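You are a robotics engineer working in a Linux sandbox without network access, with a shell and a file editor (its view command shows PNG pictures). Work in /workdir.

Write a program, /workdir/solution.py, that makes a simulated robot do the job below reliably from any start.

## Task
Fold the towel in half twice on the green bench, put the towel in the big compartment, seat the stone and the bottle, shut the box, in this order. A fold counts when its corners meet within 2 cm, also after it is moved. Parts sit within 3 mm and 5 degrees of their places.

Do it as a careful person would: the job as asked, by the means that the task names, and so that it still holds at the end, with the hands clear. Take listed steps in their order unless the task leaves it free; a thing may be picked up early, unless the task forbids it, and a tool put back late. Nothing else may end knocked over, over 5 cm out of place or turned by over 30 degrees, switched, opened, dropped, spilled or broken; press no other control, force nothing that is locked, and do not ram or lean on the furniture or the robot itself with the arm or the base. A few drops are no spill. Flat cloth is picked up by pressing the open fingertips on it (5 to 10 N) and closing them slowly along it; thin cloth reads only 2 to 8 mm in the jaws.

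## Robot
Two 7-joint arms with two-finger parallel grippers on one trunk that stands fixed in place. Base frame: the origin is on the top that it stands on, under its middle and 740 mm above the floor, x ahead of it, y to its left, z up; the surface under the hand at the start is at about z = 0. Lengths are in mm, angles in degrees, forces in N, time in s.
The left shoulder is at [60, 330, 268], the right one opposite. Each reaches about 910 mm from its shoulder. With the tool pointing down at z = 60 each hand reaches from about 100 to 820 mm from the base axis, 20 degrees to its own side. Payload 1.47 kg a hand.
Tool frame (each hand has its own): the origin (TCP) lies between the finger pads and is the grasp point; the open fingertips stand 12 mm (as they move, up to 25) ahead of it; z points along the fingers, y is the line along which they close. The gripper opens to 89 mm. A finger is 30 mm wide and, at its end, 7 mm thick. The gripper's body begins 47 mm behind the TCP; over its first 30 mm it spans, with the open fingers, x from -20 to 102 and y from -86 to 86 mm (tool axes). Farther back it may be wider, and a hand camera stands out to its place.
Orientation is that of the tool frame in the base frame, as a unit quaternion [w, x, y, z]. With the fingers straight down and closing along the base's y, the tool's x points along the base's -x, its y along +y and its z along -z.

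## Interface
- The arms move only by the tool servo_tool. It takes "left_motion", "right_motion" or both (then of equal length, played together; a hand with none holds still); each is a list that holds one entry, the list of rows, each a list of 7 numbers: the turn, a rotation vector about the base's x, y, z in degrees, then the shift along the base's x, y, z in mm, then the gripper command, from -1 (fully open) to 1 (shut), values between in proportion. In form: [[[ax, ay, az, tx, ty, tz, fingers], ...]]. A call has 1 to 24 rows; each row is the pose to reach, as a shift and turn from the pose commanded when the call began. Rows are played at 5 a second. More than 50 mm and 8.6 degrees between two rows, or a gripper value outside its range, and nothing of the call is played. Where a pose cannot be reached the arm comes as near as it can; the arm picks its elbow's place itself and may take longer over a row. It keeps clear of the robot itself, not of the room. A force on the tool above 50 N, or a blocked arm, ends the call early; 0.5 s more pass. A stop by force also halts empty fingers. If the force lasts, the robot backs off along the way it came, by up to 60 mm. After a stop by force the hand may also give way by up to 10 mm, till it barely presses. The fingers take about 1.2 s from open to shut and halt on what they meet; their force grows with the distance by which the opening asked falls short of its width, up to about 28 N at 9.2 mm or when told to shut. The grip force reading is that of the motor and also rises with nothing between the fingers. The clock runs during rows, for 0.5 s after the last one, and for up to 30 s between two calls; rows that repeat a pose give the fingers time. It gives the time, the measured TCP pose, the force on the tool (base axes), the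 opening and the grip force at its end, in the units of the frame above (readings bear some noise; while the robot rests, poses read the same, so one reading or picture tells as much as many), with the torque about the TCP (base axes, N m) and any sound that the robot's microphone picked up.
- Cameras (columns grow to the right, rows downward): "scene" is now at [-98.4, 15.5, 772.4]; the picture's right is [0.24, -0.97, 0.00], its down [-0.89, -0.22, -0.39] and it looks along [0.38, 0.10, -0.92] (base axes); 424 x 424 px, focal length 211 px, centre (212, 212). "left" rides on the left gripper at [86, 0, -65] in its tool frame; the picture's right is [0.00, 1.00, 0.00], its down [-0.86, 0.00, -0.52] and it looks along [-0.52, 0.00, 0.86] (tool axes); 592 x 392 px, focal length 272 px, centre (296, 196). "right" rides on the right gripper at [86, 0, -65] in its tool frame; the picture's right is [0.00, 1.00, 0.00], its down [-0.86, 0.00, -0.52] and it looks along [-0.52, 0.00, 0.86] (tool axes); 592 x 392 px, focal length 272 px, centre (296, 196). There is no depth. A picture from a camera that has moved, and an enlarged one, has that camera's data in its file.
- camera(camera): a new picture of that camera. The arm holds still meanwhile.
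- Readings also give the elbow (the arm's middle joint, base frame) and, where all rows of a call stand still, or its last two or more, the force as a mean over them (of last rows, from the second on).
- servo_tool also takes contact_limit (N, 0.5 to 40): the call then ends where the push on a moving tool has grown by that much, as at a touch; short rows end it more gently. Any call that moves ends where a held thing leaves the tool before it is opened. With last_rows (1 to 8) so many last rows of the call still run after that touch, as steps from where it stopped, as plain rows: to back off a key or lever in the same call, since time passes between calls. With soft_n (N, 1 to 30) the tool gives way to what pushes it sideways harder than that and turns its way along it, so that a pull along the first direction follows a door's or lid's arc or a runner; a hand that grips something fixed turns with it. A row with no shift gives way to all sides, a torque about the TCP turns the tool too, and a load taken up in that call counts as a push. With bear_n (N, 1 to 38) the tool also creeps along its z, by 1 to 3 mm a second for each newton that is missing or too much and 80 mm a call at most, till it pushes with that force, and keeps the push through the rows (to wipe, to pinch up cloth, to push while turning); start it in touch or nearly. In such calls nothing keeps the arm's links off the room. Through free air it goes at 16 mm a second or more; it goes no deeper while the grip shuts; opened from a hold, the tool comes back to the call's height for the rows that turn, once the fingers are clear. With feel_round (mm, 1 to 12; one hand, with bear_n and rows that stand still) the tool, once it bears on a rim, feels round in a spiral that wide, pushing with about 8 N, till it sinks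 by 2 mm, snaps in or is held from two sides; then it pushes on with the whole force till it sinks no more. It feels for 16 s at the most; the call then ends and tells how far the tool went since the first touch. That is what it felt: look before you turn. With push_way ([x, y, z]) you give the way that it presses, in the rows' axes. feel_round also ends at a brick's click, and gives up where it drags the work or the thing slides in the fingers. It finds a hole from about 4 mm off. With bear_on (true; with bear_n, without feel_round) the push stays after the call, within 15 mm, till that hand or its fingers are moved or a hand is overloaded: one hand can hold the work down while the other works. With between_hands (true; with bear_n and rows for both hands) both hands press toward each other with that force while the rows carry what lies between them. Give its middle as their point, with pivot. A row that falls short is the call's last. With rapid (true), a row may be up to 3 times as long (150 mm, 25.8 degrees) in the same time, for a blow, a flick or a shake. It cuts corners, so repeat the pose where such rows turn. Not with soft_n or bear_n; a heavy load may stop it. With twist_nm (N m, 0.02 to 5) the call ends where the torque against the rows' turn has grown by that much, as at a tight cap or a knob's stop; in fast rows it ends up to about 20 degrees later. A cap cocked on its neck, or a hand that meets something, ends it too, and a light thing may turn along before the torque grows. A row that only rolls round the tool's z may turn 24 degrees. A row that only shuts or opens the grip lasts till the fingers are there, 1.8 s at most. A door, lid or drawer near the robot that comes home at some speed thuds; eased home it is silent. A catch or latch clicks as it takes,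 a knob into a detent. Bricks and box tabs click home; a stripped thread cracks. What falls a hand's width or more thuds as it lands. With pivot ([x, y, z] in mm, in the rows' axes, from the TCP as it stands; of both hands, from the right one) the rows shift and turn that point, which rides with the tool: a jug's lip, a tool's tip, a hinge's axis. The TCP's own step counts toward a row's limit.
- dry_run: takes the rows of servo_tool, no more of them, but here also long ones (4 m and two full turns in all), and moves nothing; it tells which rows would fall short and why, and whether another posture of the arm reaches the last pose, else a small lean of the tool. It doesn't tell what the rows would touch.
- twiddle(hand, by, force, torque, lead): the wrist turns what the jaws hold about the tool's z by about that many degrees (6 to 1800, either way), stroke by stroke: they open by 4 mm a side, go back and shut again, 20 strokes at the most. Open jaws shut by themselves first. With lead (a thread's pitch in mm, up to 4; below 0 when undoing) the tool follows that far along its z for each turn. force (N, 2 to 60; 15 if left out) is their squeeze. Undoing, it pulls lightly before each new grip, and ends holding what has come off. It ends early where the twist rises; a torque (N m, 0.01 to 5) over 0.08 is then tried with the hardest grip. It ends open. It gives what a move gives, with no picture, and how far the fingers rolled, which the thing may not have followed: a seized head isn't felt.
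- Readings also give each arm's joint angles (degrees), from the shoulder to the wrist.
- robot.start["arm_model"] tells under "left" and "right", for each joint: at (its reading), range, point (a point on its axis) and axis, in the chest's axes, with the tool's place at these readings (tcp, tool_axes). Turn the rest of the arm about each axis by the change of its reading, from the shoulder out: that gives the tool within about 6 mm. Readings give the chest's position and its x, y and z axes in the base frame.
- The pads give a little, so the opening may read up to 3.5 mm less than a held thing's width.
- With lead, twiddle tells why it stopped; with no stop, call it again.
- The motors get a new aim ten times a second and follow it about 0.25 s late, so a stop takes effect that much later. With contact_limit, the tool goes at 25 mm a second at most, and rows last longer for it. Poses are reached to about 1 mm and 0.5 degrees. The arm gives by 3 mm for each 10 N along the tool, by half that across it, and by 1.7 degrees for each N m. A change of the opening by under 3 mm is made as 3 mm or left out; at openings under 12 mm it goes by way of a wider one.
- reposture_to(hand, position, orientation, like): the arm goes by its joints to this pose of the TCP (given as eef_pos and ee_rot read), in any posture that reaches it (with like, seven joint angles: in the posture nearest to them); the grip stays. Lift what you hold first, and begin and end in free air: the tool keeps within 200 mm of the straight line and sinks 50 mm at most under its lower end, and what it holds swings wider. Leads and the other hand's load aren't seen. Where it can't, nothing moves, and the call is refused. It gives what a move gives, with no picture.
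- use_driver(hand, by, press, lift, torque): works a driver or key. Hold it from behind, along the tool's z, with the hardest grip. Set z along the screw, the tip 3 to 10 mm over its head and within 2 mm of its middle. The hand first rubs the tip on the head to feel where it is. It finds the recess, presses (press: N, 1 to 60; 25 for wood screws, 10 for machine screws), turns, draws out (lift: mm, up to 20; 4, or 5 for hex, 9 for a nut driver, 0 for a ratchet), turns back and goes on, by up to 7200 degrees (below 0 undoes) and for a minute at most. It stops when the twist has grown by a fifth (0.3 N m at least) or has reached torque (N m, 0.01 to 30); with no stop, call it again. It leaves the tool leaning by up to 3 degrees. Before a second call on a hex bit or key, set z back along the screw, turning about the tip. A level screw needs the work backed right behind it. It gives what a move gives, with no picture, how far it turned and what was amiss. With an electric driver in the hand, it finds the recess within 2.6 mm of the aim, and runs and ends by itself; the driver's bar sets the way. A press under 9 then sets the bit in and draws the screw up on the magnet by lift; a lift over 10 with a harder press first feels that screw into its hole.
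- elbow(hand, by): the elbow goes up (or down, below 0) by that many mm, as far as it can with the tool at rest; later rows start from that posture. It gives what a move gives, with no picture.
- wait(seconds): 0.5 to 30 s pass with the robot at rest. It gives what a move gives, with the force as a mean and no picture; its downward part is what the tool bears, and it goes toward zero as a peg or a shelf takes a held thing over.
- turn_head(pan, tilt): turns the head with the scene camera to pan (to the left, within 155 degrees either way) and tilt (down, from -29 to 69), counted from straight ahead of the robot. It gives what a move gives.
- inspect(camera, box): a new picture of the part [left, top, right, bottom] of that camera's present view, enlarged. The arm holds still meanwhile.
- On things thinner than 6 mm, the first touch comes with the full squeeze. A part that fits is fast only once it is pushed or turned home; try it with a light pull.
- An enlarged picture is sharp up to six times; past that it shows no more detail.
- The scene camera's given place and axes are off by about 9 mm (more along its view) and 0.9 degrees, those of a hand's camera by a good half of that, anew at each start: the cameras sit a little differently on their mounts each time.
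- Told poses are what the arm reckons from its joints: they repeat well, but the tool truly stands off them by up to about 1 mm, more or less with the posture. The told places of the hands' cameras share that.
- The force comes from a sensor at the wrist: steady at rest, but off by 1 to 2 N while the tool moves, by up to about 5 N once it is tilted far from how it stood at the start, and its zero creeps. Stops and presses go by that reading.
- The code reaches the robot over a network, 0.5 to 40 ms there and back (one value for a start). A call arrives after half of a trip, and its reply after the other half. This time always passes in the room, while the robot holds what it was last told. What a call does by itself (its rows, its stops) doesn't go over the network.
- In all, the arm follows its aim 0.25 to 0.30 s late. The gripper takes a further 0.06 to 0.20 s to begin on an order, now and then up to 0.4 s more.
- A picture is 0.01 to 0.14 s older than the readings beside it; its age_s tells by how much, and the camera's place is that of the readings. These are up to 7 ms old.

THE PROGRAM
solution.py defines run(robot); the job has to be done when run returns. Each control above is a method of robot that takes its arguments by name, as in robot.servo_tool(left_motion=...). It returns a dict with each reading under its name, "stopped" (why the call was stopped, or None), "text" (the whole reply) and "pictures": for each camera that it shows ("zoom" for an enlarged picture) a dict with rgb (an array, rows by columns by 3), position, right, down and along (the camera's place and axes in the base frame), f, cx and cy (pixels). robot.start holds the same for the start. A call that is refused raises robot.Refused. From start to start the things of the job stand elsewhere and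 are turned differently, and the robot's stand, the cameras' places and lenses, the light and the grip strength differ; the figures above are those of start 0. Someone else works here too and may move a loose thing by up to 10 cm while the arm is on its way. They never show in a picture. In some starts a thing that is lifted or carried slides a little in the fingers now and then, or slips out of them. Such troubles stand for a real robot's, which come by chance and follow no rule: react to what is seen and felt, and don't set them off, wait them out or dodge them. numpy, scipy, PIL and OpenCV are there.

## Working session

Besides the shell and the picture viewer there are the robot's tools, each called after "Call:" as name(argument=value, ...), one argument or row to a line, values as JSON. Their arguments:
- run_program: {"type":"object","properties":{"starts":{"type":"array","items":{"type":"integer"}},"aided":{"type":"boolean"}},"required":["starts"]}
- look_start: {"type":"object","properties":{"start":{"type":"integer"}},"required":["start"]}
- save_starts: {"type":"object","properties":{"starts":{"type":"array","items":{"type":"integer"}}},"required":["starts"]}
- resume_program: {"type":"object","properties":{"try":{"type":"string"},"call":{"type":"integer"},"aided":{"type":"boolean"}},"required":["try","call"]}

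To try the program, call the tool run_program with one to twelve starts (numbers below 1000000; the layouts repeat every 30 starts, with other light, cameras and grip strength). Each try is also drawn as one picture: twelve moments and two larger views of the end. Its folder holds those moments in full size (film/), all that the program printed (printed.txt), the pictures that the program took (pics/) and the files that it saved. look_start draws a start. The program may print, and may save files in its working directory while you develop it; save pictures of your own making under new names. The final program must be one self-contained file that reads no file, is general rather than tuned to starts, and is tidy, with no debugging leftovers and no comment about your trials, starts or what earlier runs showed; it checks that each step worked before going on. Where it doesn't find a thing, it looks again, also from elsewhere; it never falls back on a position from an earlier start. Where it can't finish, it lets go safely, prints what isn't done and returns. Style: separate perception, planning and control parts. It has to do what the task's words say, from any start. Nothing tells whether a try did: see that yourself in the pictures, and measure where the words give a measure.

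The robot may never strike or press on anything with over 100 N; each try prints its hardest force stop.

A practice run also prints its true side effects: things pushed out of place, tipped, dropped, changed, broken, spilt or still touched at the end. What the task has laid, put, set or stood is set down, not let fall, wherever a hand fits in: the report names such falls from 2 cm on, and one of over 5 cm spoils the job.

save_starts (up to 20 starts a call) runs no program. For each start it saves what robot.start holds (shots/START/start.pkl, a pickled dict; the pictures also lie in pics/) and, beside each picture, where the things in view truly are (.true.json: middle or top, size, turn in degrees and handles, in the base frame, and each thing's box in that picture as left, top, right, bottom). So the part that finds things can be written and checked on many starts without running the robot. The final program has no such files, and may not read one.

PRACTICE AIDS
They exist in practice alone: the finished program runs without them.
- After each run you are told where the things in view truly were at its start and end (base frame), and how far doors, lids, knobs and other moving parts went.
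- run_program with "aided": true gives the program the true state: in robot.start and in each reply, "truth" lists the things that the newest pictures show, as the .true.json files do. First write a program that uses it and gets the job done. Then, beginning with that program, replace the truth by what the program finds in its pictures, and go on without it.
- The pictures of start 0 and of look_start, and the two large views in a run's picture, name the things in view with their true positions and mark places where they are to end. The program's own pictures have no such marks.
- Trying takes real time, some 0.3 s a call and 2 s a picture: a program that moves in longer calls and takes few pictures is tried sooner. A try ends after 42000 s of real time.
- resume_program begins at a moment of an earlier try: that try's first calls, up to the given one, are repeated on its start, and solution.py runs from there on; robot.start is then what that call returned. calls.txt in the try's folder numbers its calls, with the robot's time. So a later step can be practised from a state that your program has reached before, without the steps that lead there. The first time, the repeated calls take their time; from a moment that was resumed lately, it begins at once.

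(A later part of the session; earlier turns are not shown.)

```bash
cd /workdir && python3 dev/chk.py && cat dev/e97.py | head -200
```

```text
PEEK = False
def tframe():
    K = KK()[:, :2]; D = norm(K - K[0]); o = np.argsort(D); a, b = K[o[:2]].mean(0), K[o[2:]].mean(0); c = np.array(_S['truth']['towel']['centre'][:2])
    if (c - a) @ left_of(b - a) < 0: a, b = b, a
    return np.r_[c, heading(b - a)], norm(b - a), a, b
def slide_by(f, start, goal, lean):
    pl = f.planner; best = None
    for (jaw,) in SHIFT.stances:
        if lean is not None and jaw.lean != lean: continue
        c = pl._passing((jaw,), [((start + p * (goal - start))[None], 0.0, 0.0, SHIFT.opening) for p in (0, .5, 1)])[0]
        st = [np.r_[x, 0, 0][None] for x in (start, goal)]; course = Course(SHIFT, (jaw,), goal, st[:1], st[1:], c)
        if np.isfinite(c) and (best is None or c < best[0].cost) and way_margin((jaw,), postures_at((jaw,), st[0]), st, pl.room, SHIFT.opening) > 0:
            ap = plan_approach(course, f.place.room.without(*SEATS))
            if ap is not None: best = course, ap
    if not best: return False
    course, ap = best; rub = RUBS['shift']
    try:
        f._arrive(course, ap); f._glide([rub.state(start[None], rub.first, 24.0)], 20.0, settle=2); f._glide([rub.state(start[None], rub.first)], 6.0, contact_limit=6.0)
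        f._slide(course); f.eyes.look(course.stance[0].hand)
    finally: f.let_go()
    return True
def run(robot):
    import os
    global HOLDER_LEANS
    n = int(os.getcwd().split('start')[-1].split('/')[0]); T = lambda: time.time() - _S['t0']
    place = Workplace(robot); packer = Packer(place); place.survey(); out = []; f = Folder(place, packer)
    if n in (423, 453):
        while not (f.stroke is HALVE and f.station is not None) and T() < 700:
            with contextlib.suppress(Trouble): f.make(f.find_holds())
        f.find_holds()
        for name in ('stone', 'bottle'): packer.clear(name, lambda _, p: norm(p - (380., -320.)).min(-1) - 215)
        A, B = np.array([415., -320, 90]), np.array([345., -335, 5])
        for turned, lean, off in ((-45, 24, 45), (0, 24, 0), (90, 0, 45), (90, 24, 45), (0, 0, 45), (45, 24, 0), (90, 0, 0), (0, 0, 0), (-45, 0, 0), (90, 24, 0), (-45, 24, 0), (0, 24, 45)):
            if T() > 1250: break
            fr, span, a, b = tframe(); goal = (B if abs(wrap(fr[2] - A[2])) < abs(wrap(fr[2] - B[2])) else A).copy(); goal[2] = fr[2] + wrap(goal[2] - fr[2]); s = np.sign(goal[2] - fr[2])
            try:
                if not slide_by(f, placed(fr, s * off, 0, -s * turned), placed(goal, s * off, 0, -s * turned), lean): out.append('x'); continue
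                fr2, span2, a, b = tframe(); D = tw('shifted'); out.append(f"{turned}/{lean}/{off}:{goal[2]-fr[2]:.0f}>{wrap(fr2[2]-fr[2]):.0f},{span2:.0f},{D[1]},h{_S['truth']['towel']['top_z']:.0f}@{_S['calls']}")
                if span2 < 285:
                    p = placed(np.r_[b, fr2[2]], -25, 35); slide_by(f, p, placed(p, 305 - span2), None); out.append(f"pull{tframe()[1]:.0f}")
            except Trouble as t: out.append(f'!{t}'[:30])
    elif n in (429, 412, 457):
        HOLDER_LEANS = (32.0,)
        while T() < 1000:
            with contextlib.suppress(Trouble):
                f.station = None; f.make(f.find_holds())
                if f.stroke is HALVE: f.eyes.look('scene'); HIST.append(f"{tw('h')[1]}{'' if f.station is not None else '?'}")
        out = HIST
    else:
        bad = 0
        while T() < 1200:
            try:
                holds = f.find_holds(); K = KK(); t = place.towel
                pin = min((h for h in holds if h.stroke.kind == 'pinch'), key=lambda h: h.cost, default=None)
                cost = pin.cost if pin else 199; tip = placed(pin.bites[0], -PINCH_ROOM) if pin else np.zeros(3)
                bad = bad + 1 if cost > 100 else 0
                out.append(f"{cost:.0f}{'*' if norm(K[:, :2] - tip[:2]).min() < 12 else ''}@{_S['calls']}")
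                if T() > 1130: break
                outw = lambda h: (h.bites[0][:2] - t.prism.centre) @ direction(h.bites[0][2])
                if bad % 2: holds = [replace(h, cost=-outw(h) / 4) for h in plucking_holds(t)]; out.append('F')
                elif bad: holds = [replace(h, cost=outw(h).clip(-40) / 4) for h in plucking_holds(t)]; out.append('I')
                else: holds = [replace(h, cost=norm(h.bites[0][:2] - t.prism.centre) / 4) for h in plucking_holds(t)]; out.append('C')
                f.make(holds)
            except Trouble: out.append('!'); bad -= 1
    print(*out, f"{T():.0f}")
```

Call:
run_program(
  starts=[423,453,429,412,457,414,434,24,54,29],
  aided=true,
)

```text
start 423: the program ran to its end; ended at 545 s after 331 calls; force stops 0; side effects: none; picture: runs/226_start423/film.png
truly, at the start (base frame, mm): towel middle [317.0, -187.0, 16.0], its own corners [[339.0, -185.0, 1.0], [356.0, -121.0, 7.0], [337.0, -122.0, 7.0], [261.0, -284.0, 1.0]], 29% lying open; green bench top [196.0, -212.0, 0.0], turned 95.0 degrees; big compartment top [252.0, 51.0, 6.0], turned -15.0 degrees; cleaning kit box middle [260.0, 81.0, 31.0], turned -15.0 degrees; oilstone middle [355.0, -324.0, 13.0], turned -89.0 degrees; dropper bottle middle [453.0, -502.0, 23.0], turned -139.0 degrees; kit box lid middle [170.0, -620.0, 20.0], turned -135.0 degrees
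truly, at the end (base frame, mm): towel middle [390.0, -308.0, 4.0], its own corners [[378.0, -469.0, 1.0], [504.0, -193.0, 1.0], [505.0, -195.0, 2.0], [377.0, -469.0, 4.0]], 46% lying open; green bench top [196.0, -212.0, 0.0], turned 95.0 degrees; big compartment top [252.0, 51.0, 6.0], turned -15.0 degrees; cleaning kit box middle [260.0, 81.0, 31.0], turned -15.0 degrees; oilstone middle [434.0, -642.0, 13.0], turned 92.0 degrees; dropper bottle middle [-16.0, -714.0, 23.0], turned -48.0 degrees; kit box lid middle [170.0, -620.0, 20.0], turned -135.0 degrees
-45/24/45:-99>-75,302,5,h28@204 0/24/0:61>45,301,3,h29@216 x x x x 90/0/0:-69>-51,239,6,h43@229 pull301 0/0/0:67>63,300,5,h11@251 -45/0/0:-81>-69,261,5,h32@262 pull302 90/24/0:74>42,249,4,h34@285 pull299 -45/24/0:-52>-27,223,4,h27@307 pull300 0/24/45:63>38,303,3,h24@331 1070

start 453: the program ran to its end; ended at 483 s after 289 calls; force stops 0; side effects: none; picture: runs/226_start453/film.png
truly, at the start (base frame, mm): towel middle [317.0, -187.0, 16.0], its own corners [[339.0, -185.0, 1.0], [356.0, -121.0, 7.0], [337.0, -122.0, 7.0], [261.0, -284.0, 1.0]], 29% lying open; green bench top [196.0, -212.0, 0.0], turned 95.0 degrees; big compartment top [252.0, 51.0, 6.0], turned -15.0 degrees; cleaning kit box middle [260.0, 81.0, 31.0], turned -15.0 degrees; oilstone middle [355.0, -324.0, 13.0], turned -89.0 degrees; dropper bottle middle [453.0, -502.0, 23.0], turned -139.0 degrees; kit box lid middle [170.0, -620.0, 20.0], turned -135.0 degrees
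truly, at the end (base frame, mm): towel middle [389.0, -311.0, 3.0], its own corners [[387.0, -474.0, 1.0], [503.0, -193.0, 1.0], [504.0, -193.0, 3.0], [387.0, -474.0, 4.0]], 47% lying open; green bench top [196.0, -212.0, 0.0], turned 95.0 degrees; big compartment top [252.0, 51.0, 6.0], turned -15.0 degrees; cleaning kit box middle [260.0, 81.0, 31.0], turned -15.0 degrees; oilstone middle [403.0, -590.0, 13.0], turned -44.0 degrees; dropper bottle middle [482.0, -687.0, 23.0], turned -96.0 degrees; kit box lid middle [170.0, -620.0, 20.0], turned -135.0 degrees
-45/24/45:-98>-75,301,6,h32@207 0/24/0:62>38,299,3,h32@219 x x x x 90/0/0:-61>-48,258,4,h31@232 pull304 0/0/0:71>66,302,3,h10@254 -45/0/0:-80>-70,277,3,h26@265 pull303 x x 0/24/45:76>53,304,3,h34@289 1004

start 429: the program ran to its end; ended at 416 s after 249 calls; force stops 0; side effects: none; picture: runs/226_start429/film.png
truly, at the start (base frame, mm): towel middle [295.0, -204.0, 19.0], its own corners [[319.0, -198.0, 1.0], [331.0, -134.0, 28.0], [317.0, -149.0, 35.0], [276.0, -322.0, 1.0]], 28% lying open; green bench top [158.0, -168.0, 0.0], turned 96.0 degrees; big compartment top [235.0, 107.0, 6.0], turned -118.0 degrees; cleaning kit box middle [263.0, 93.0, 31.0], turned -118.0 degrees; oilstone middle [426.0, -408.0, 13.0], turned 169.0 degrees; dropper bottle middle [289.0, -273.0, 23.0], turned 132.0 degrees; kit box lid middle [243.0, -575.0, 20.0], turned 97.0 degrees
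truly, at the end (base frame, mm): towel middle [365.0, -276.0, 3.0], its own corners [[476.0, -409.0, 6.0], [481.0, -390.0, 1.0], [381.0, -105.0, 5.0], [397.0, -120.0, 5.0]], 51% lying open; green bench top [158.0, -168.0, 0.0], turned 96.0 degrees; big compartment top [235.0, 107.0, 6.0], turned -118.0 degrees; cleaning kit box middle [263.0, 93.0, 31.0], turned -118.0 degrees; oilstone middle [469.0, -545.0, 13.0], turned -101.0 degrees; dropper bottle middle [27.0, -601.0, 23.0], turned 6.0 degrees; kit box lid middle [243.0, -575.0, 20.0], turned 97.0 degrees
!no clear way for right arm spread !second corner of T was not halve 22 1032

start 412: the program ran to its end; ended at 432 s after 269 calls; force stops 0; side effects: none; picture: runs/226_start412/film.png
truly, at the start (base frame, mm): towel middle [278.0, -277.0, 19.0], its own corners [[294.0, -270.0, 1.0], [310.0, -207.0, 19.0], [319.0, -240.0, 30.0], [246.0, -376.0, 1.0]], 22% lying open; green bench top [158.0, -229.0, 0.0], turned 88.0 degrees; big compartment top [240.0, 37.0, 6.0], turned -51.0 degrees; cleaning kit box middle [264.0, 57.0, 31.0], turned -51.0 degrees; oilstone middle [415.0, -192.0, 13.0], turned 100.0 degrees; dropper bottle middle [451.0, -282.0, 23.0], turned -4.0 degrees; kit box lid middle [254.0, -577.0, 20.0], turned 39.0 degrees
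truly, at the end (base frame, mm): towel middle [340.0, -325.0, 5.0], its own corners [[384.0, -525.0, 1.0], [402.0, -387.0, 1.0], [254.0, -128.0, 8.0], [317.0, -265.0, 4.0]], 54% lying open; green bench top [158.0, -229.0, 0.0], turned 88.0 degrees; big compartment top [240.0, 37.0, 6.0], turned -51.0 degrees; cleaning kit box middle [264.0, 57.0, 31.0], turned -51.0 degrees; oilstone middle [-64.0, -627.0, 13.0], turned 55.0 degrees; dropper bottle middle [-97.0, -558.0, 23.0], turned -139.0 degrees; kit box lid middle [215.0, -670.0, 20.0], turned 84.0 degrees
shift !T is not in fingers halve 149? 1035

start 457: the program ran to its end; ended at 532 s after 303 calls; force stops 0; side effects: none; picture: runs/226_start457/film.png
truly, at the start (base frame, mm): towel middle [245.0, 151.0, 14.0], its own corners [[224.0, 144.0, 1.0], [199.0, 108.0, 24.0], [198.0, 90.0, 19.0], [312.0, 257.0, 1.0]], 29% lying open; green bench top [304.0, 104.0, 0.0], turned -94.0 degrees; big compartment top [284.0, -271.0, 6.0], turned -39.0 degrees; cleaning kit box middle [303.0, -247.0, 31.0], turned -39.0 degrees; oilstone middle [70.0, 151.0, 13.0], turned 37.0 degrees; kit box lid middle [407.0, 464.0, 20.0], turned -141.0 degrees
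truly, at the end (base frame, mm): towel middle [379.0, 263.0, 2.0], its own corners [[256.0, 147.0, 1.0], [257.0, 149.0, 3.0], [363.0, 429.0, 10.0], [361.0, 426.0, 3.0]], 52% lying open; green bench top [304.0, 104.0, 0.0], turned -94.0 degrees; big compartment top [284.0, -271.0, 6.0], turned -39.0 degrees; cleaning kit box middle [303.0, -247.0, 31.0], turned -39.0 degrees; oilstone middle [70.0, 151.0, 13.0], turned 37.0 degrees; kit box lid middle [493.0, 508.0, 20.0], turned -112.0 degrees
!stopped in row 3 (left han halve 5 spread shift halve 8 1241

start 414: the program ran to its end; ended at 540 s after 287 calls; force stops 0; side effects: none; picture: runs/226_start414/film.png
truly, at the start (base frame, mm): towel middle [278.0, 194.0, 16.0], its own corners [[304.0, 187.0, 1.0], [350.0, 227.0, 14.0], [340.0, 217.0, 15.0], [173.0, 157.0, 1.0]], 28% lying open; green bench top [180.0, 173.0, 0.0], turned 83.0 degrees; big compartment top [311.0, 517.0, 6.0], turned 76.0 degrees; cleaning kit box middle [280.0, 525.0, 31.0], turned 76.0 degrees; oilstone middle [394.0, 19.0, 13.0], turned 101.0 degrees; dropper bottle middle [341.0, -384.0, 23.0], turned -58.0 degrees; kit box lid middle [213.0, -147.0, 20.0], turned 94.0 degrees
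truly, at the end (base frame, mm): towel middle [344.0, 254.0, 9.0], its own corners [[416.0, 264.0, 1.0], [393.0, 265.0, 1.0], [268.0, 106.0, 2.0], [199.0, 197.0, 1.0]], 44% lying open; green bench top [180.0, 173.0, 0.0], turned 83.0 degrees; big compartment top [311.0, 517.0, 6.0], turned 76.0 degrees; cleaning kit box middle [280.0, 525.0, 31.0], turned 76.0 degrees; oilstone middle [27.0, 650.0, 13.0], turned -124.0 degrees; kit box lid middle [213.0, -147.0, 20.0], turned 94.0 degrees
155@53 F 24*@85 C 158@143 F 64*@175 C ! 71*@203 C 116@235 F 167*@267 I 1210

start 434: the program ran to its end; ended at 699 s after 442 calls; force stops 0; side effects: none; picture: runs/226_start434/film.png
truly, at the start (base frame, mm): towel middle [204.0, -149.0, 18.0], its own corners [[186.0, -159.0, 1.0], [185.0, -228.0, 18.0], [191.0, -217.0, 14.0], [250.0, -73.0, 1.0]], 24% lying open; green bench top [298.0, -143.0, 0.0], turned -89.0 degrees; big compartment top [345.0, -383.0, 6.0], turned 142.0 degrees; cleaning kit box middle [326.0, -407.0, 31.0], turned 142.0 degrees; oilstone middle [75.0, -78.0, 13.0], turned 0.0 degrees; dropper bottle middle [310.0, 62.0, 23.0], turned 34.0 degrees; kit box lid middle [362.0, 231.0, 20.0], turned 87.0 degrees
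truly, at the end (base frame, mm): towel middle [268.0, -480.0, 30.0], its own corners [[297.0, -571.0, 57.0], [310.0, -576.0, 53.0], [279.0, -431.0, 7.0], [198.0, -532.0, 47.0]], 24% lying open; green bench top [298.0, -143.0, 0.0], turned -89.0 degrees; big compartment top [330.0, -401.0, 6.0], turned 143.0 degrees; cleaning kit box middle [311.0, -425.0, 31.0], turned 143.0 degrees; dropper bottle middle [518.0, -463.0, 23.0], turned 85.0 degrees; kit box lid middle [362.0, 231.0, 20.0], turned 87.0 degrees
164@50 F 163@131 I 104@184 F ! 199@218 F ! 199@246 F ! 199@274 F ! 199@302 F ! 199@330 F ! 199@358 F ! 199@386 F ! 199@414 F ! 199@442 1151

start 24: the program ran to its end; ended at 571 s after 320 calls; force stops 0; side effects: none; picture: runs/226_start24/film.png
truly, at the start (base frame, mm): towel middle [278.0, 194.0, 16.0], its own corners [[304.0, 187.0, 1.0], [350.0, 227.0, 14.0], [340.0, 217.0, 15.0], [173.0, 157.0, 1.0]], 28% lying open; green bench top [180.0, 173.0, 0.0], turned 83.0 degrees; big compartment top [311.0, 517.0, 6.0], turned 76.0 degrees; cleaning kit box middle [280.0, 525.0, 31.0], turned 76.0 degrees; oilstone middle [394.0, 19.0, 13.0], turned 101.0 degrees; dropper bottle middle [341.0, -384.0, 23.0], turned -58.0 degrees; kit box lid middle [213.0, -147.0, 20.0], turned 94.0 degrees
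truly, at the end (base frame, mm): towel middle [350.0, 43.0, 8.0], its own corners [[247.0, 55.0, 1.0], [299.0, -116.0, 10.0], [340.0, 126.0, 1.0], [491.0, 177.0, 1.0]], 52% lying open; green bench top [180.0, 173.0, 0.0], turned 83.0 degrees; big compartment top [311.0, 517.0, 6.0], turned 76.0 degrees; cleaning kit box middle [280.0, 525.0, 31.0], turned 76.0 degrees; dropper bottle middle [341.0, -384.0, 23.0], turned -58.0 degrees; kit box lid middle [13.0, 628.0, 20.0], turned 169.0 degrees
155@51 F 6*@83 C 122*@141 F 99@233 C 143@269 F 15*@302 C 1217

start 54: the program ran to its end; ended at 548 s after 297 calls; force stops 0; side effects: none; picture: runs/226_start54/film.png
truly, at the start (base frame, mm): towel middle [278.0, 194.0, 16.0], its own corners [[304.0, 187.0, 1.0], [350.0, 227.0, 14.0], [340.0, 217.0, 15.0], [173.0, 157.0, 1.0]], 28% lying open; green bench top [180.0, 173.0, 0.0], turned 83.0 degrees; big compartment top [311.0, 517.0, 6.0], turned 76.0 degrees; cleaning kit box middle [280.0, 525.0, 31.0], turned 76.0 degrees; oilstone middle [394.0, 19.0, 13.0], turned 101.0 degrees; dropper bottle middle [341.0, -384.0, 23.0], turned -58.0 degrees; kit box lid middle [213.0, -147.0, 20.0], turned 94.0 degrees
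truly, at the end (base frame, mm): towel middle [272.0, -2.0, 15.0], its own corners [[194.0, -154.0, 1.0], [207.0, -18.0, 4.0], [251.0, 159.0, 2.0], [281.0, -26.0, 1.0]], 35% lying open; green bench top [180.0, 173.0, 0.0], turned 83.0 degrees; cleaning kit box middle [280.0, 525.0, 31.0], turned 76.0 degrees; oilstone middle [483.0, 627.0, 13.0], turned -33.0 degrees; dropper bottle middle [20.0, 119.0, 23.0], turned -58.0 degrees; kit box lid middle [16.0, 629.0, 20.0], turned 169.0 degrees
157@54 F 150*@86 I 84*@119 C 44*@228 C 161@260 F 97*@297 1163

start 29: the program ran to its end; ended at 521 s after 276 calls; force stops 0; side effects: none; picture: runs/226_start29/film.png
truly, at the start (base frame, mm): towel middle [223.0, 139.0, 17.0], its own corners [[199.0, 129.0, 1.0], [154.0, 76.0, 19.0], [173.0, 82.0, 20.0], [281.0, 203.0, 2.0]], 27% lying open; green bench top [302.0, 94.0, 0.0], turned -96.0 degrees; big compartment top [281.0, -209.0, 6.0], turned -146.0 degrees; cleaning kit box middle [298.0, -235.0, 31.0], turned -146.0 degrees; oilstone middle [64.0, 77.0, 13.0], turned -28.0 degrees; dropper bottle middle [41.0, 154.0, 23.0], turned -24.0 degrees; kit box lid middle [350.0, 409.0, 20.0], turned 32.0 degrees
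truly, at the end (base frame, mm): towel middle [497.0, 90.0, 15.0], its own corners [[424.0, 126.0, 2.0], [432.0, 38.0, 1.0], [619.0, 157.0, 11.0], [420.0, 20.0, 20.0]], 28% lying open; green bench top [302.0, 94.0, 0.0], turned -96.0 degrees; big compartment top [281.0, -209.0, 6.0], turned -146.0 degrees; cleaning kit box middle [298.0, -235.0, 31.0], turned -146.0 degrees; oilstone middle [532.0, -195.0, 13.0], turned 61.0 degrees; kit box lid middle [350.0, 409.0, 20.0], turned 32.0 degrees
154@53 F 138*@129 I 118*@161 F 50*@192 C 85*@224 C 99*@256 C 1257
```

```bash
cd /workdir && cat src/g_strokes.py
```

```text
# ======================================================================================
# Planning: handling the towel
#
# Every step with the towel is a stroke. A pinch takes it up by a hem near a corner. In the
# air the other hand takes that corner by its faces, and the first one runs down the hem to
# the next corner. Held so, the towel is halved at a station on the bench. For the second
# fold, the flip, one end is slid out over the bench's edge, scooped up there by its faces and
# laid on the other end. The stow scoops up all four layers in the same way and takes them to
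# the box. A spread draws the towel out when no corner lies free or a fold is spoilt; a shift
# slides it under pressed fingertips. The frame of a bite faces the way the jaws close, into
# the cloth. The frame of a folded towel lies at its tips and faces from the hem that is to be
# scooped into the cloth; a berth is such a frame at the bench's edge. A jaw's state is its
# frame, then its height and its tilt.
# ======================================================================================

BITE_DEPTH, CORNER_ROOM = 15.0, 70.0
OVERHANG, SCOOP_DEPTH, SCOOP_TILT = 31.0, 26.0, 46.0
# (back, down) of the rear fingertip: in under the drooping hem, then out and up along the arc of the hem's end.
SCOOP_WAYS = {"flip": ((40, 20), (26, 44), (0, 47), (0, 36), (8.5, 24), (9, 15), (5, 7), (0, 0)),
              "stow": ((40, 20), (26, 34), (14, 44), (-1, 46), (6, 36), (8.5, 24), (8, 15), (0, 0))}
PINCH_ROOM, PINCH_INSET, FLAP_LENGTH, CORNER_DEPTH = 50.0, 3.0, 30.0, 20.0
HALF_SIDE, HOLDER_GRIP = TOWEL_SIDE / 2, (16.0, 19.5)
SIGHTING = 4  # the point on the way of a halving from which the hands look at the corners on the bench
TILTS = (0.0, 20.0, -20.0, 40.0, -40.0)
HOLDER_LEANS, RUNNER_LEAN, BANK, FLAP_SLANT = (50.0, 32.0), 10.0, 40.0, 23.0


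@dataclass(frozen=True)
class Jaw:
    """A hand at the towel with its camera to the left (side 1) or right (-1), and its wrist leaning to the other side.

    Its height is that of the lower corner of its fingertips.
    """
    hand: str
    side: int
    lean: float = 0.0

    @property
    def reversed(self):
        """The same hand, for frames that face the other way."""
        return replace(self, side=-self.side)

    def pose(self, state, opening=3.0):
        upright = tool_axes(state[..., 2] - 90 * self.side, 0.0, self.side * state[..., 4])
        axes, raised = upright @ turn(1, self.lean), 15 * np.sin(np.radians(self.lean))
        return Pose(at_height(state[..., :2], state[..., 3]) - raised * upright[..., 2] - tip_length(opening) * axes[..., 2], axes)


@dataclass(frozen=True)
class Rub:
    """How the fingertips go from a `first` to a `last` opening while they press on the cloth.

    The jaw goes ahead by the part `drift` of that change, and its rear finger stands lower by `heel`.
    """
    first: float
    last: float
    drift: float
    heel: float
    force: float

    @property
    def openings(self):
        return np.r_[[self.first] * 3, np.linspace(self.first, self.last, 11), self.last]

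    def state(self, frames, opening, height=4.0):
        tilt = np.degrees(np.arctan2(self.heel, max(opening + 7, 15)))
        return np.array([(*frame, height, tilt) for frame in placed(frames, self.drift * abs(opening - self.first))])


RUBS = {"spread": Rub(42.0, 0.0, 0.2, 1.2, 8.0), "pinch": Rub(42.0, 0.0, 0.2, 0.3, 8.0), "shift": Rub(58.0, 58.0, 0.0, 0.0, 7.5)}
PAT = Rub(0.0, 0.0, 0.0, -3.2, 3.0)


@dataclass(frozen=True)
class Stroke:
    """`kind` is "pinch", "halve", "flip", "stow", "spread" or "shift".

    The jaws hold at `offsets` to the left of the station, or for a pinch to the left of the hem.
    """
    kind: str
    offsets: tuple
    width: float
    length: float = TOWEL_SIDE

    @property
    def side(self):
        return 1 if sum(self.offsets) >= 0 else -1

    @property
    def scooped(self):
        return self.kind in ("flip", "stow")

    @property
    def opening(self):
        return FULL_OPENING if self.scooped else RUBS[self.kind].first

    @property
    def way(self):
        """(along, height) of the jaws at the station."""
        if self.kind == "spread":
            return (self.length, 400.0), (0.6 * self.length, 220.0), (0.21 * self.length, 40.0), (0.0, 7.0)
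        if self.kind == "halve":
            return (-60.0, 380.0), (-60.0, 298.0), (75.0, 245.0), (225.0, 115.0), (160.0, 120.0), (100.0, 98.0), (46.0, 45.0), (14.0, 12.0)
        if self.kind == "flip":
            angles = np.linspace(0, np.pi, 17)[1:]
            return tuple(zip(SCOOP_DEPTH + (self.length - 2 * SCOOP_DEPTH - 2) * (1 - np.cos(angles)) / 2, 12 + 96 * np.sin(angles) ** 1.3))
        return (165.0, 196.0), (162.0, 128.0), (115.0, 104.0), (70.0, 68.0), (38.0, 34.0), (28.0, 16.0)

    @property
    def lifts(self):
        """(along, aside, height) by which a bite is lifted for the towel to hang."""
        if self.kind == "pinch":
            return (20.0, 30.0 * self.side, 130.0), (50.0, 70.0 * self.side, 250.0), (60.0, 80.0 * self.side, 400.0)
        return (20.0, 0.0, 160.0), (45.0, 0.0, 300.0)

    @property
    def release(self):
        """How wide the jaws open to let go, how far they go back meanwhile, and how far in all before they rise."""
        return {"flip": (30.0, 12.0, -24.0), "stow": (22.0, 3.0, 24.0), "halve": (14.0, 0.0, 22.0), "spread": (58.0, 29.0, 29.0)}[self.kind]

    @property
    def sheet(self):
        """The part of the bench that the cloth sweeps in the station's frame, or that a folded towel covers in its own."""
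        if self.scooped:
            return Rect(np.array([self.length, self.side * self.width]) / 2, 0.0, (self.length, self.width))
        first, last = (-25.0, self.length - 10) if self.kind == "spread" else (-25.0, 185.0)
        return Rect(np.array([(first + last) / 2, 0.0]), 0.0, (last - first, self.width))

    @property
    def stances(self):
        leans = (0.0,) if self.kind == "pinch" else (0.0, 24.0)
        return [(Jaw(hand, side, lean),) for lean in leans for hand in HANDS for side in (1, -1)]

    @property
    def tilts(self):
        """A scooping jaw's tilts at the bench's edge and at the end of its flip or its lift, the best first."""
        return [(first, last) for first in (SCOOP_TILT, 35.0) for last in ((-40.0, -20.0, 0.0) if self.kind == "flip" else (0.0, 30.0))]

    def scoop_keys(self, first, last):
        """(along, height, tilt) from a berth, from where the jaw has shut to the end of the flip or the lift."""
        keys = [(SCOOP_DEPTH, 8.0), *(self.way if self.kind == "flip" else ((35.0, 60.0), (75.0, 130.0), (120.0, 215.0)))]
        return [(*key, np.interp(part, (0.1, 0.8), (first, last))) for key, part in zip(keys, np.linspace(0, 1, len(keys)))]

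    def frames(self, stations, along):
        return [placed(stations, along, offset) for offset in self.offsets]

    def state(self, station, along, height, tilt=0.0):
        return np.array([(*frame, height, tilt) for frame in self.frames(station, along)])

    def middle(self, station):
        """Where the middle of the towel comes to lie."""
        return placed(station, *self.sheet.centre + ({"flip": self.length / 4, "spread": -80.0}.get(self.kind, 0.0), 0.0))[:2]

    def handle(self, frames):
        """Where a folded towel that lies at these frames is pressed to slide it."""
        return placed(frames, OVERHANG + 56.0, self.sheet.centre[1])

    def tips(self, station):
        """Frames at which the towel's free corners come to lie, facing into the cloth."""
        if self.kind == "halve":
            return [placed(station, 0.0, end * HALF_SIDE, -45 * end) for end in (1, -1)]
        return [placed(station, self.length, 0.0, 135 * self.side) if self.kind == "flip" else placed(station, 0.0, 0.0, 45 * self.side)]

    def next_holds(self, frames):
        """The holds that the towel may offer once this stroke has laid it at these stations."""
        if self.kind == "halve":
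            return [Hold(FLIPS[end], [placed(frames, 0.0, end * HALF_SIDE, -90 * end)]) for end in FLIPS]
        if self.kind == "flip":
            return stowing_holds(*self.tips(frames))
        return pinching_holds(placed(frames, TOWEL_SIDE + 20, 0.0, 180.0))


@dataclass
class Hold:
    """The frames of the bites for a stroke, or that of the folded towel for a scoop, and a cost for how little it promises."""
    stroke: Stroke
    bites: list
    cost: float = 0.0

    def moved(self, origin, goals):
        return replace(self, bites=[moved(bite, origin, goals) for bite in self.bites])


HALVE, SPREAD = Stroke("halve", (126.0, -126.0), TOWEL_SIDE), Stroke("spread", (0.0,), 130.0, 460.0)
SHIFT = Stroke("shift", (0.0,), TOWEL_SIDE)
FLIPS = {side: Stroke("flip", (side * 52.0,), HALF_SIDE) for side in (1, -1)}
STOWS = {side: Stroke("stow", (side * 44.0,), HALF_SIDE, HALF_SIDE) for side in (1, -1)}


@dataclass
class Meeting:
    """The hands in the air: the `holder` takes a corner and holds it at `top`, the `runner` runs down the hem.

    The runner offers the corner with the pinched hem on top, so that it stands out from the fingertips as a flap,
    and banked, so that the rest of the hem falls clear of it. The flap is on the far side if `flap` is 1, else
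    on the robot's; `roll` is the turn of the wrist that brings the hem on top, `swing` that of both hands about the vertical.
    """
    top: np.ndarray
    runner: str
    flap: int
    roll: float
    swing: float

    @classmethod
    def after(cls, pinch, jaw, top, swing):
        return cls(np.array(top), jaw.hand, -pinch.side * SIDES[jaw.hand], -180.0 * (pinch.side == jaw.side), swing)

    @property
    def holder(self):
        return other(self.runner)

    def pose(self, hand, out, down, lean, roll=0.0, swing=0.0):
        """A hand with its fingertips out to its own side and down from the top, and its wrist leaning to that side."""
        bearing = 90 * SIDES[hand] + swing
        axes = tool_axes(bearing, lean) @ turn(2, SIDES[hand] * roll)
        return Pose(self.top + at_height(out * direction(bearing), -down) - tip_length(3.0) * axes[:, 2], axes)

    def offering(self, out, lean=85.0):
        return self.pose(self.runner, out, 20.0, lean, self.roll + self.flap * BANK, self.swing)

    def taking(self, away):
        """The holder with its pads on the corner of the flap, or `away` from it."""
        axes = self.offering(0.0).axes @ turn(2, self.roll) @ turn(0, 180 + SIDES[self.runner] * self.flap * FLAP_SLANT)
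        return Pose(self.top - 20 * UP - (FLAP_LENGTH - CORNER_DEPTH + away + tip_length(3.0)) * axes[:, 2], axes)

    def holding(self, swing=0.0):
        """The holder with the hem towards the runner. The cloth curls to the flap's side, which `swing` makes up for."""
        return self.pose(self.holder, 0.0, 0.0, 20.0, swing=-self.flap * SIDES[self.runner] * swing)

    def running(self, out, down):
        return self.pose(self.runner, out, down, np.interp(down, (25.0, 90.0), (90.0, 80.0)))

    def margin(self, room):
        poses = {self.runner: (self.offering(0.0, 25.0), self.offering(0.0), self.offering(90.0), self.running(130.0, 30.0), self.running(70.0, 260.0)),
                 self.holder: (self.taking(90.0), self.taking(0.0), self.holding())}
        postures = {hand: np.array([upright_posture(hand, pose) for pose in poses[hand]]) for hand in HANDS}
        return np.min([(room_gap(hand, joints, room.walls), 3 * joint_slack(joints), reach_slack(joints)) for hand in HANDS for joints in postures[hand]])

    def hangs(self):
        """The stances, states and postures in which the hands can hold the hem level once they have both of its corners."""
        for stance in halving_stances(self.runner):
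            state = HALVE.state(np.r_[self.top[:2], 180.0 * (stance[0].hand == "right")], 0.0, 400.0)
            starts = {self.holder: self.holding(), self.runner: self.running(30.0, 270.0)}
            joints = {jaw.hand: follow(jaw.hand, upright_posture(jaw.hand, starts[jaw.hand]), straight(starts[jaw.hand], jaw.pose(own)))[-1]
                      for jaw, own in zip(stance, state)}
            if min(map(joint_slack, joints.values())) > 8:
                yield stance, state, joints


def halving_stances(runner):
    return [tuple(Jaw(hand, side, RUNNER_LEAN if hand == runner else lean) for hand, side in zip(hands, (-1, 1)))
            for lean in HOLDER_LEANS for hands in (HANDS, HANDS[::-1])]


def pinching_holds(tip, spread=90.0):
    """The holds on the two hems of a corner. The frame `tip` faces between them; `spread` is the angle that they make."""
    return [Hold(Stroke("pinch", (way * PINCH_INSET,), 0.0), [placed(placed(tip, 0.0, 0.0, -way * spread / 2), PINCH_ROOM, way * PINCH_INSET)])
            for way in (1, -1)]


def stowing_holds(tips):
    """The holds on both hems of the twice folded towel; `tips` faces from its four tips along its diagonal."""
    return [Hold(STOWS[side], [placed(tips, 0.0, 0.0, -45 * side)]) for side in STOWS]


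def scooping_state(shut, opening, back=0.0, down=0.0):
    """The state of an open jaw whose rear fingertip is that far back and down from where it is in the state `shut`.

    Under the hem the arm has reach to spare, so that the jaw can always take its best tilt there.
    """
    tilt = shut[0, 4] + (SCOOP_TILT - shut[0, 4]) * opening / FULL_OPENING * np.interp(back, (9.0, 40.0), (1.0, 0.0))
    ahead, up = opening / 2 * direction(tilt)
    return np.c_[placed(shut, ahead - back), shut[:, 3] + up - down, [tilt]]


def plucking_holds(towel, cost=0.0):
    """Holds on the top layer alone, by which the towel falls open however it is folded."""
    points = [point for point in towel.prism.lattice(36) if towel.depth_inside(point) > 25] or [towel.prism.centre]
    return [Hold(SPREAD, [np.r_[point, facing]], cost) for point in points for facing in range(0, 360, 45)]


def unfolding_holds(towel, spreads_made):
    """The holds that take a rumpled towel up by a corner, or else lay a corner free: by its top layer and by a hem in turns."""
    def bite(index):
        return placed(np.r_[towel.at(index), towel.inward(index)], BITE_DEPTH)

    def hem(index):
        """How likely the outline is an edge of the cloth's own there."""
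        return towel.thinness(bite(index)) * (0.3 + 0.7 * towel.free.take(index, mode="wrap"))

    spreading = 130 + 5 * min(spreads_made, 6)
    holds = [Hold(SPREAD, [bite(index)], spreading - 12 * hem(index)) for index in range(0, len(towel.outline), 30)]
    holds += plucking_holds(towel, spreading + (30 if spreads_made % 2 else -20))
    for corner in towel.corners:
        for hold in pinching_holds(corner.frame, corner.spread):
            way, run = hold.stroke.side, towel.smooth_run(corner.index, hold.stroke.side)
            flat = towel.thinness(placed(corner.frame, 26.0)) * hem(corner.index + 35 * way) * np.sqrt(hem(corner.index + 60 * way))
            holds.append(replace(hold, cost=190 * (1 - corner.merit ** 0.75 * flat ** 0.27 * min(run / 70, 1.0))))
< truncated lines 301-583 >
...ations at which a stance can make a stroke, their costs and the hands' difference in winding."""
        if stroke not in self.frames:
            self.frames[stroke] = self._free_frames(stroke)
        if (stroke, stance) not in self.stations:
            (frames, margins, onward), first = self.frames[stroke], None
            for key in ((stroke.way[-1][0] - stroke.release[1], 10.0 if stroke is SPREAD else 45.0), *stroke.way[::-1]):
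                _, margin, winding = self._poise_at(stroke, stance, frames, key)
                first = winding if first is None else first
                keep = (margin > 0) & (winding == first).all(0)
                frames, margins, onward, first = frames[keep], np.minimum(margins, margin)[keep], onward[keep], first[:, keep]
            if stroke.kind == "stow" and len(frames):
                ways = np.moveaxis([self._poise_at(stroke, stance, frames, key)[0] for key in stroke.way], 2, 0)
                margins = np.minimum(margins, [way_margin(stance, postures_at(stance, way[0]), way, self.room) - 3 for way in ways])
                onward = self.feeling(*stance, frames, stroke.side).clip(max=20.0)
            wrench = (stroke is HALVE) * (HOLDER_LEANS[0] - max(jaw.lean for jaw in stance))
            self.stations[stroke, stance] = frames, tightness(margins) + onward + 2 * wrench, first[0] - first[-1]
        return self.stations[stroke, stance]

    def _poise_at(self, stroke, stance, frames, key):
        along, height = key
        low_tilts = {"spread": TILTS[:3], "halve": (20.0, 5.0), "stow": (0.0, -5.0, 15.0, -15.0)}[stroke.kind]
        tilts, opening = (TILTS, 3.0) if height > 50 else (low_tilts, max(stroke.release[0], 30.0))
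        if stroke is HALVE and key == HALVE.way[SIGHTING]:
            tilts = TILTS[::2]
        enough = 9.0 if stroke.kind == "stow" and height < 50 else 25.0
        return poise(stance, stroke.frames(frames, along), height, tilts, self.room, opening, enough)

    def _passing(self, stance, keys):
        """What it costs a hand to pass one (frames, height, tilt, opening) after another."""
        _, margins, turns = zip(*(poise(stance, [frames], height, [tilt], self.room, opening) for frames, height, tilt, opening in keys))
        return tightness(np.min(margins, axis=0) * (np.ptp(turns, axis=0)[0] == 0)) + stance[0].lean / 8

    def _taking(self, hold, stance):
        """For holds with arrays of frames: the jaws' first states, and what it costs a stance to make the stroke."""
        stroke = hold.stroke
        bitten, margin, winding = poise(stance, hold.bites, 0.0, TILTS[:1], self.room, stroke.opening + 6)
        states = [bitten]
        for *place, height in stroke.lifts:
            lifted, good = bitten.copy(), margin > 0
            lifted[:, good], high, high_winding = poise(stance, [placed(hold.bites[0][good], *place)], height, TILTS, self.room)
            margin[good] = np.where((high_winding == winding[:, good]).all(0), np.minimum(margin[good], high), 0.0)
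            states.append(lifted)
        return states, tightness(margin) + self._laying(stroke, *stance) + 2 * stance[0].lean

    def _laying(self, stroke, jaw):
        """The least that it costs to lay the towel down once a jaw has taken it up."""
        if (stroke, jaw) in self.dead_ends:
            return np.inf
        if stroke.kind == "pinch":
            return min(self._workable(HALVE, stance)[1].min(initial=np.inf) for stance in halving_stances(jaw.hand))
        return self._workable(stroke, (jaw,))[1].min(initial=np.inf)

    def _crowding(self, points, loose, share=1.0):
        """The cost of the loose things that lie in the way of each set of points."""
        return sum(self.in_the_way[name] * (prism.distance(points).min(-1, initial=999) < share * LEEWAY[name]) for name, prism in loose.items())

    def _docking(self, hold, loose):
        """For a scoop's hold with an array of frames: the cost of each way by each berth, and whether one slide gets there."""
        berths, _, costs = self._berths(hold.stroke)
        offsets, inwards = hold.bites[0][:, None] - berths, direction(berths[:, 2])
        run, aside, turned = (offsets[..., :2] * inwards).sum(-1), np.abs((offsets[..., :2] * left_of(inwards)).sum(-1)), np.abs(wrap(offsets[..., 2]))
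        pushing = self.pushing[np.searchsorted(self.RUNS[:-1], run), np.arange(len(berths))]
        lined_up = (turned < 16) & (aside < 16) & (run < self.RUNS[-1]) & np.isfinite(pushing)
        ways = np.where(lined_up, pushing + run / 60, self.pushing[5] + 3 * self.SHIFTING + np.hypot(run - 200, aside) / 20) + turned / 12
        lanes = np.concatenate([self._sheets(hold.stroke, placed(berths, ahead)) for ahead in (0.0, 90.0)], -2)
        return ways + costs.min(0) + 2 * self._crowding(lanes, loose, 0.3), lined_up

    def _costs(self, hold, loose=None):
        """For holds with arrays of frames: the cost of the stroke in the best stance."""
        if hold.stroke.scooped:
            return self._docking(hold, loose or {})[0].min(1, initial=np.inf)
        return np.min([self._taking(hold, stance)[1] for stance in hold.stroke.stances], axis=0)

    def onward(self, stroke, stance, carry, joints, loose, dread=1.0):
        """The best course for jaws that start from these postures and first pass the states `carry`, or None.

        `dread` weighs the cost of having loose things in the way.
        """
        frames, costs, twists = self._workable(stroke, stance)
        winding, sheets = windings(stance, carry[0], [joints[jaw.hand] for jaw in stance]), self._sheets(stroke, frames)
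        costs = np.where(twists == winding[0] - winding[-1], costs + norm(frames[:, :2] - carry[0][0, :2]) / 150, np.inf)
        costs += dread * self._crowding(sheets, loose)
        for _ in range(12):
            if not np.isfinite(costs).any():
                break
            best = costs.argmin()
            keys = [self._poise_at(stroke, stance, frames[best:best + 1], key) for key in stroke.way]
            unwind = 360.0 * (keys[0][2][0, 0] - winding[0])
            lay = [states[:, 0] + [0, 0, unwind, 0, 0] for states, _, _ in keys]
            middle = glide([carry[-1], lay[0]], 10.0)
            middle = middle[len(middle) // 2]
            middle[:, 3] = lay[0][:, 3]
            leaving = np.c_[placed(lay[-1], -stroke.release[1]), lay[-1][:, 3:] + [60.0, 0]]
            for pull in (0.0, 0.3, 0.6):
                via = middle + np.r_[pull * ((420.0, 0.0) - middle[:, :2].mean(0)), 0, 0, 0]
                if way_margin(stance, joints, [*carry, via, *lay, leaving], self.room) > 0:
                    return Course(stroke, stance, frames[best] + [0, 0, unwind], [*carry, via, lay[0]], lay[1:], costs[best])
            costs[(norm(frames[:, :2] - frames[best, :2]) < 40) & (np.abs(wrap(frames[:, 2] - frames[best, 2])) < 20)] = np.inf
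        return None

    def halving(self, meeting, loose):
        """The best course on from a meeting of the hands, or None."""
        courses = [self.onward(HALVE, stance, [state], joints, loose) for stance, state, joints in meeting.hangs()]
        return min(filter(None, courses), key=lambda course: course.cost, default=None)

    def spreading(self, hand, top, loose):
        """A course that lays down a towel which hangs from a hand near `top`, or None."""
        def course_from(tilt, turned, way):
            stance, state = (Jaw(hand, way * SIDES[hand]),), np.array([[*top[:2], 90.0 * (1 + way) + turned, 420.0, way * tilt]])
            joints = postures_at(stance, state)
            return arm_margin(hand, joints[hand], self.room, 3.0) > 0 and self.onward(SPREAD, stance, [state], joints, loose, dread=20.0)

        best = None
        for course in filter(None, itertools.starmap(course_from, itertools.product((20.0, 0.0, 40.0, -20.0), (0.0, -45.0, 45.0), (1, -1)))):
            best = course if best is None or course.cost < best.cost else best
            if best.cost < 60:
                break
        return best

    def _course(self, hold, stance, carry, loose):
        joints = postures_at(stance, carry[0])
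        if hold.stroke.kind == "pinch":
            meeting = self._meeting(hold.stroke, *stance)
            sequel = way_margin(stance, joints, carry, self.room) > 0 and self.halving(meeting, loose)
            if sequel is None:
                self.dead_ends.add((hold.stroke, *stance))
            return sequel and Course(hold.stroke, stance, sequel.station, carry, [], sequel.cost, meeting, sequel)
        return self.onward(hold.stroke, stance, carry, joints, loose)

    def _scoop(self, stroke, berth, stance, tilts):
        """The course of a scooped stroke from a berth on, or None."""
        states = [stroke.state(berth, *key) for key in stroke.scoop_keys(*tilts)]
        joints = postures_at(stance, states[0])
        if way_margin(stance, joints, states, self.room) <= 0:
            return None
        return Course(stroke, stance, berth, states[:13], states[13:], 0.0) if stroke.kind == "flip" else self.onward(stroke, stance, states, joints, {})

    def _slides(self, start, steps, costs):
        """Courses that slide the towel, pressed at the frame `start`, by the best of some steps for each stance."""
        for stance, turned in itertools.product(SHIFT.stances, self.HANDLE_TURNS) if len(steps) else ():
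            totals = costs + self._passing(stance, [(start + part * steps + [0, 0, turned], 0.0, 0.0, SHIFT.opening) for part in (0, 0.5, 1)])
            states = [np.r_[start + part * steps[totals.argmin()] + [0, 0, turned], 0.0, 0.0][None] for part in (0, 1)]
            if np.isfinite(totals.min()) and way_margin(stance, postures_at(stance, states[0]), states, self.room, SHIFT.opening) > 0:
                yield Course(SHIFT, stance, states[1][0, :3], states[:1], states[1:], totals.min())

    def _pushes(self, hold, loose):
        """Courses that slide the towel straight to a berth and scoop it up there."""
        stroke, (frame,) = hold.stroke, hold.bites
        berths, pairs, scooping = self._berths(stroke)
        (costs,), (lined_up,) = self._docking(replace(hold, bites=[frame[None]]), loose)
        for index in np.flatnonzero(lined_up & np.isfinite(costs)):
            for pair in np.argsort(scooping[:, index])[:np.isfinite(scooping[:, index]).sum()]:
                if sequel := self._scoop(stroke, berths[index], *pairs[pair]):
                    step = stroke.handle(berths[index]) - stroke.handle(frame)
                    slides = self._slides(stroke.handle(frame), np.r_[step[:2], wrap(step[2])][None], costs[[index]])
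                    yield from (replace(slide, sequel=sequel) for slide in slides)
                    break
                scooping[pair, norm(berths - berths[index]) < 45] = np.inf

    def _shifts(self, hold, towel, loose):
        """Courses that slide the towel to where a hold can be taken with room to spare."""
        if towel.overlaps(self.box):
            return []
        if hold.stroke.scooped:
            self._berths(hold.stroke)[2][:, self._docking(replace(hold, bites=[hold.bites[0][None]]), loose)[1][0]] += self.SHIFTING / 2
        start = np.r_[towel.prism.centre, hold.bites[0][2]]
        steps = np.array(list(itertools.product(range(-360, 361, 24), range(-360, 361, 24), range(-180, 181, 18))), float)
        steps[:, 2] += wrap(self.room.bench.yaw - start[2], 18.0)
        allowed, rim = -8.0 if hold.stroke.scooped else 30.0, at_height(towel.outline[::20], 0.0)

        def rims(part):
            return np.stack([moved(point, start, start + part * steps) for point in rim], 1)

        def squeeze(part):
            return -self.grid.read(self.clearance, rims(part), -99.0).min(1)

        steps = steps[(squeeze(1.0) < allowed - 7 * hold.stroke.scooped) & (norm(steps) > 20)]
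        first, *midway, last = (squeeze(part) for part in np.linspace(0, 1, 10))
        midway = np.max(midway, axis=0)
        costs = norm(steps[:, :2]) / 40 + np.abs(steps[:, 2]) / 16 + 0.2 * (midway.clip(0) + (last + 10).clip(0))
        costs += 2 * self._crowding(np.concatenate([rims(part) for part in (0.3, 0.6, 1.0)], 1), loose, 0.3)
        keep = midway < np.maximum(1.5 * allowed, first + 5)
        steps, costs = steps[keep], costs[keep]
        for slip in np.array([(0, 0, 0), (18, 18, 12), (-18, -18, 12), (18, -18, -12), (-18, 18, -12)]) / (1 + hold.stroke.scooped):
            costs = costs + self._costs(hold.moved(start, start + steps + slip), loose).clip(max=90.0 if any(slip) else np.inf) / (8 if any(slip) else 1.2)
            keep = np.argsort(costs)[:min(np.isfinite(costs).sum(), 400)]
            steps, costs = steps[keep], costs[keep]
        return self._slides(start, steps, costs * 0.75 + hold.cost)

    def courses(self, holds, towel, loose, shifts_made):
        """Courses for these holds or towards them, the most promising first. `loose` has the things that can be put aside."""
        options = [(course.cost, None, None, course) for hold in holds if hold.stroke.scooped for course in self._pushes(hold, loose)]
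        for stroke in {hold.stroke for hold in holds if not hold.stroke.scooped}:
            group = [hold for hold in holds if hold.stroke == stroke]
            for stance in stroke.stances:
                carry, costs = self._taking(Hold(stroke, list(np.swapaxes([hold.bites for hold in group], 0, 1))), stance)
                options += [(group[index].cost + costs[index], group[index], stance, [states[:, index] for states in carry])
                            for index in np.flatnonzero(np.isfinite(costs))]
        shifting = self.SHIFTING * (1 + shifts_made)
        options += [(hold.cost + shifting + 15, hold, None, None) for hold in sorted(holds, key=lambda hold: hold.cost)[:4]]
        while options:
            options.sort(key=lambda option: -option[0])
            cost, hold, stance, carry = options.pop()
            if hold is None:
                yield carry
            elif stance is None:
                options += [(course.cost + shifting, None, None, course) for course in self._shifts(hold, towel, loose)]
            elif course := self._course(hold, stance, carry, loose):
                yield replace(course, cost=cost)


def plan_approach(course, room):
    """The posture just over the bite, or None if the arm cannot get there."""
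    (jaw,), opening = course.stance, course.stroke.opening
    joints, idle = upright_posture(jaw.hand, jaw.pose(course.carry[0][0] + [0, 0, 0, 85.0, 0])), resting_posture(other(jaw.hand))
    refused = any(arm == jaw.hand and np.abs(joints - posture).max() < 2 for arm, posture in room.refused)
    if refused or min(arm_margin(jaw.hand, joints, room, opening), pair_margin({jaw.hand: joints})) <= 0:
        return None
    route = find_route(jaw.hand, resting_posture(jaw.hand), joints, lambda trial: posture_gap(jaw.hand, trial, room, idle, opening), room)
    return joints if route else None
```

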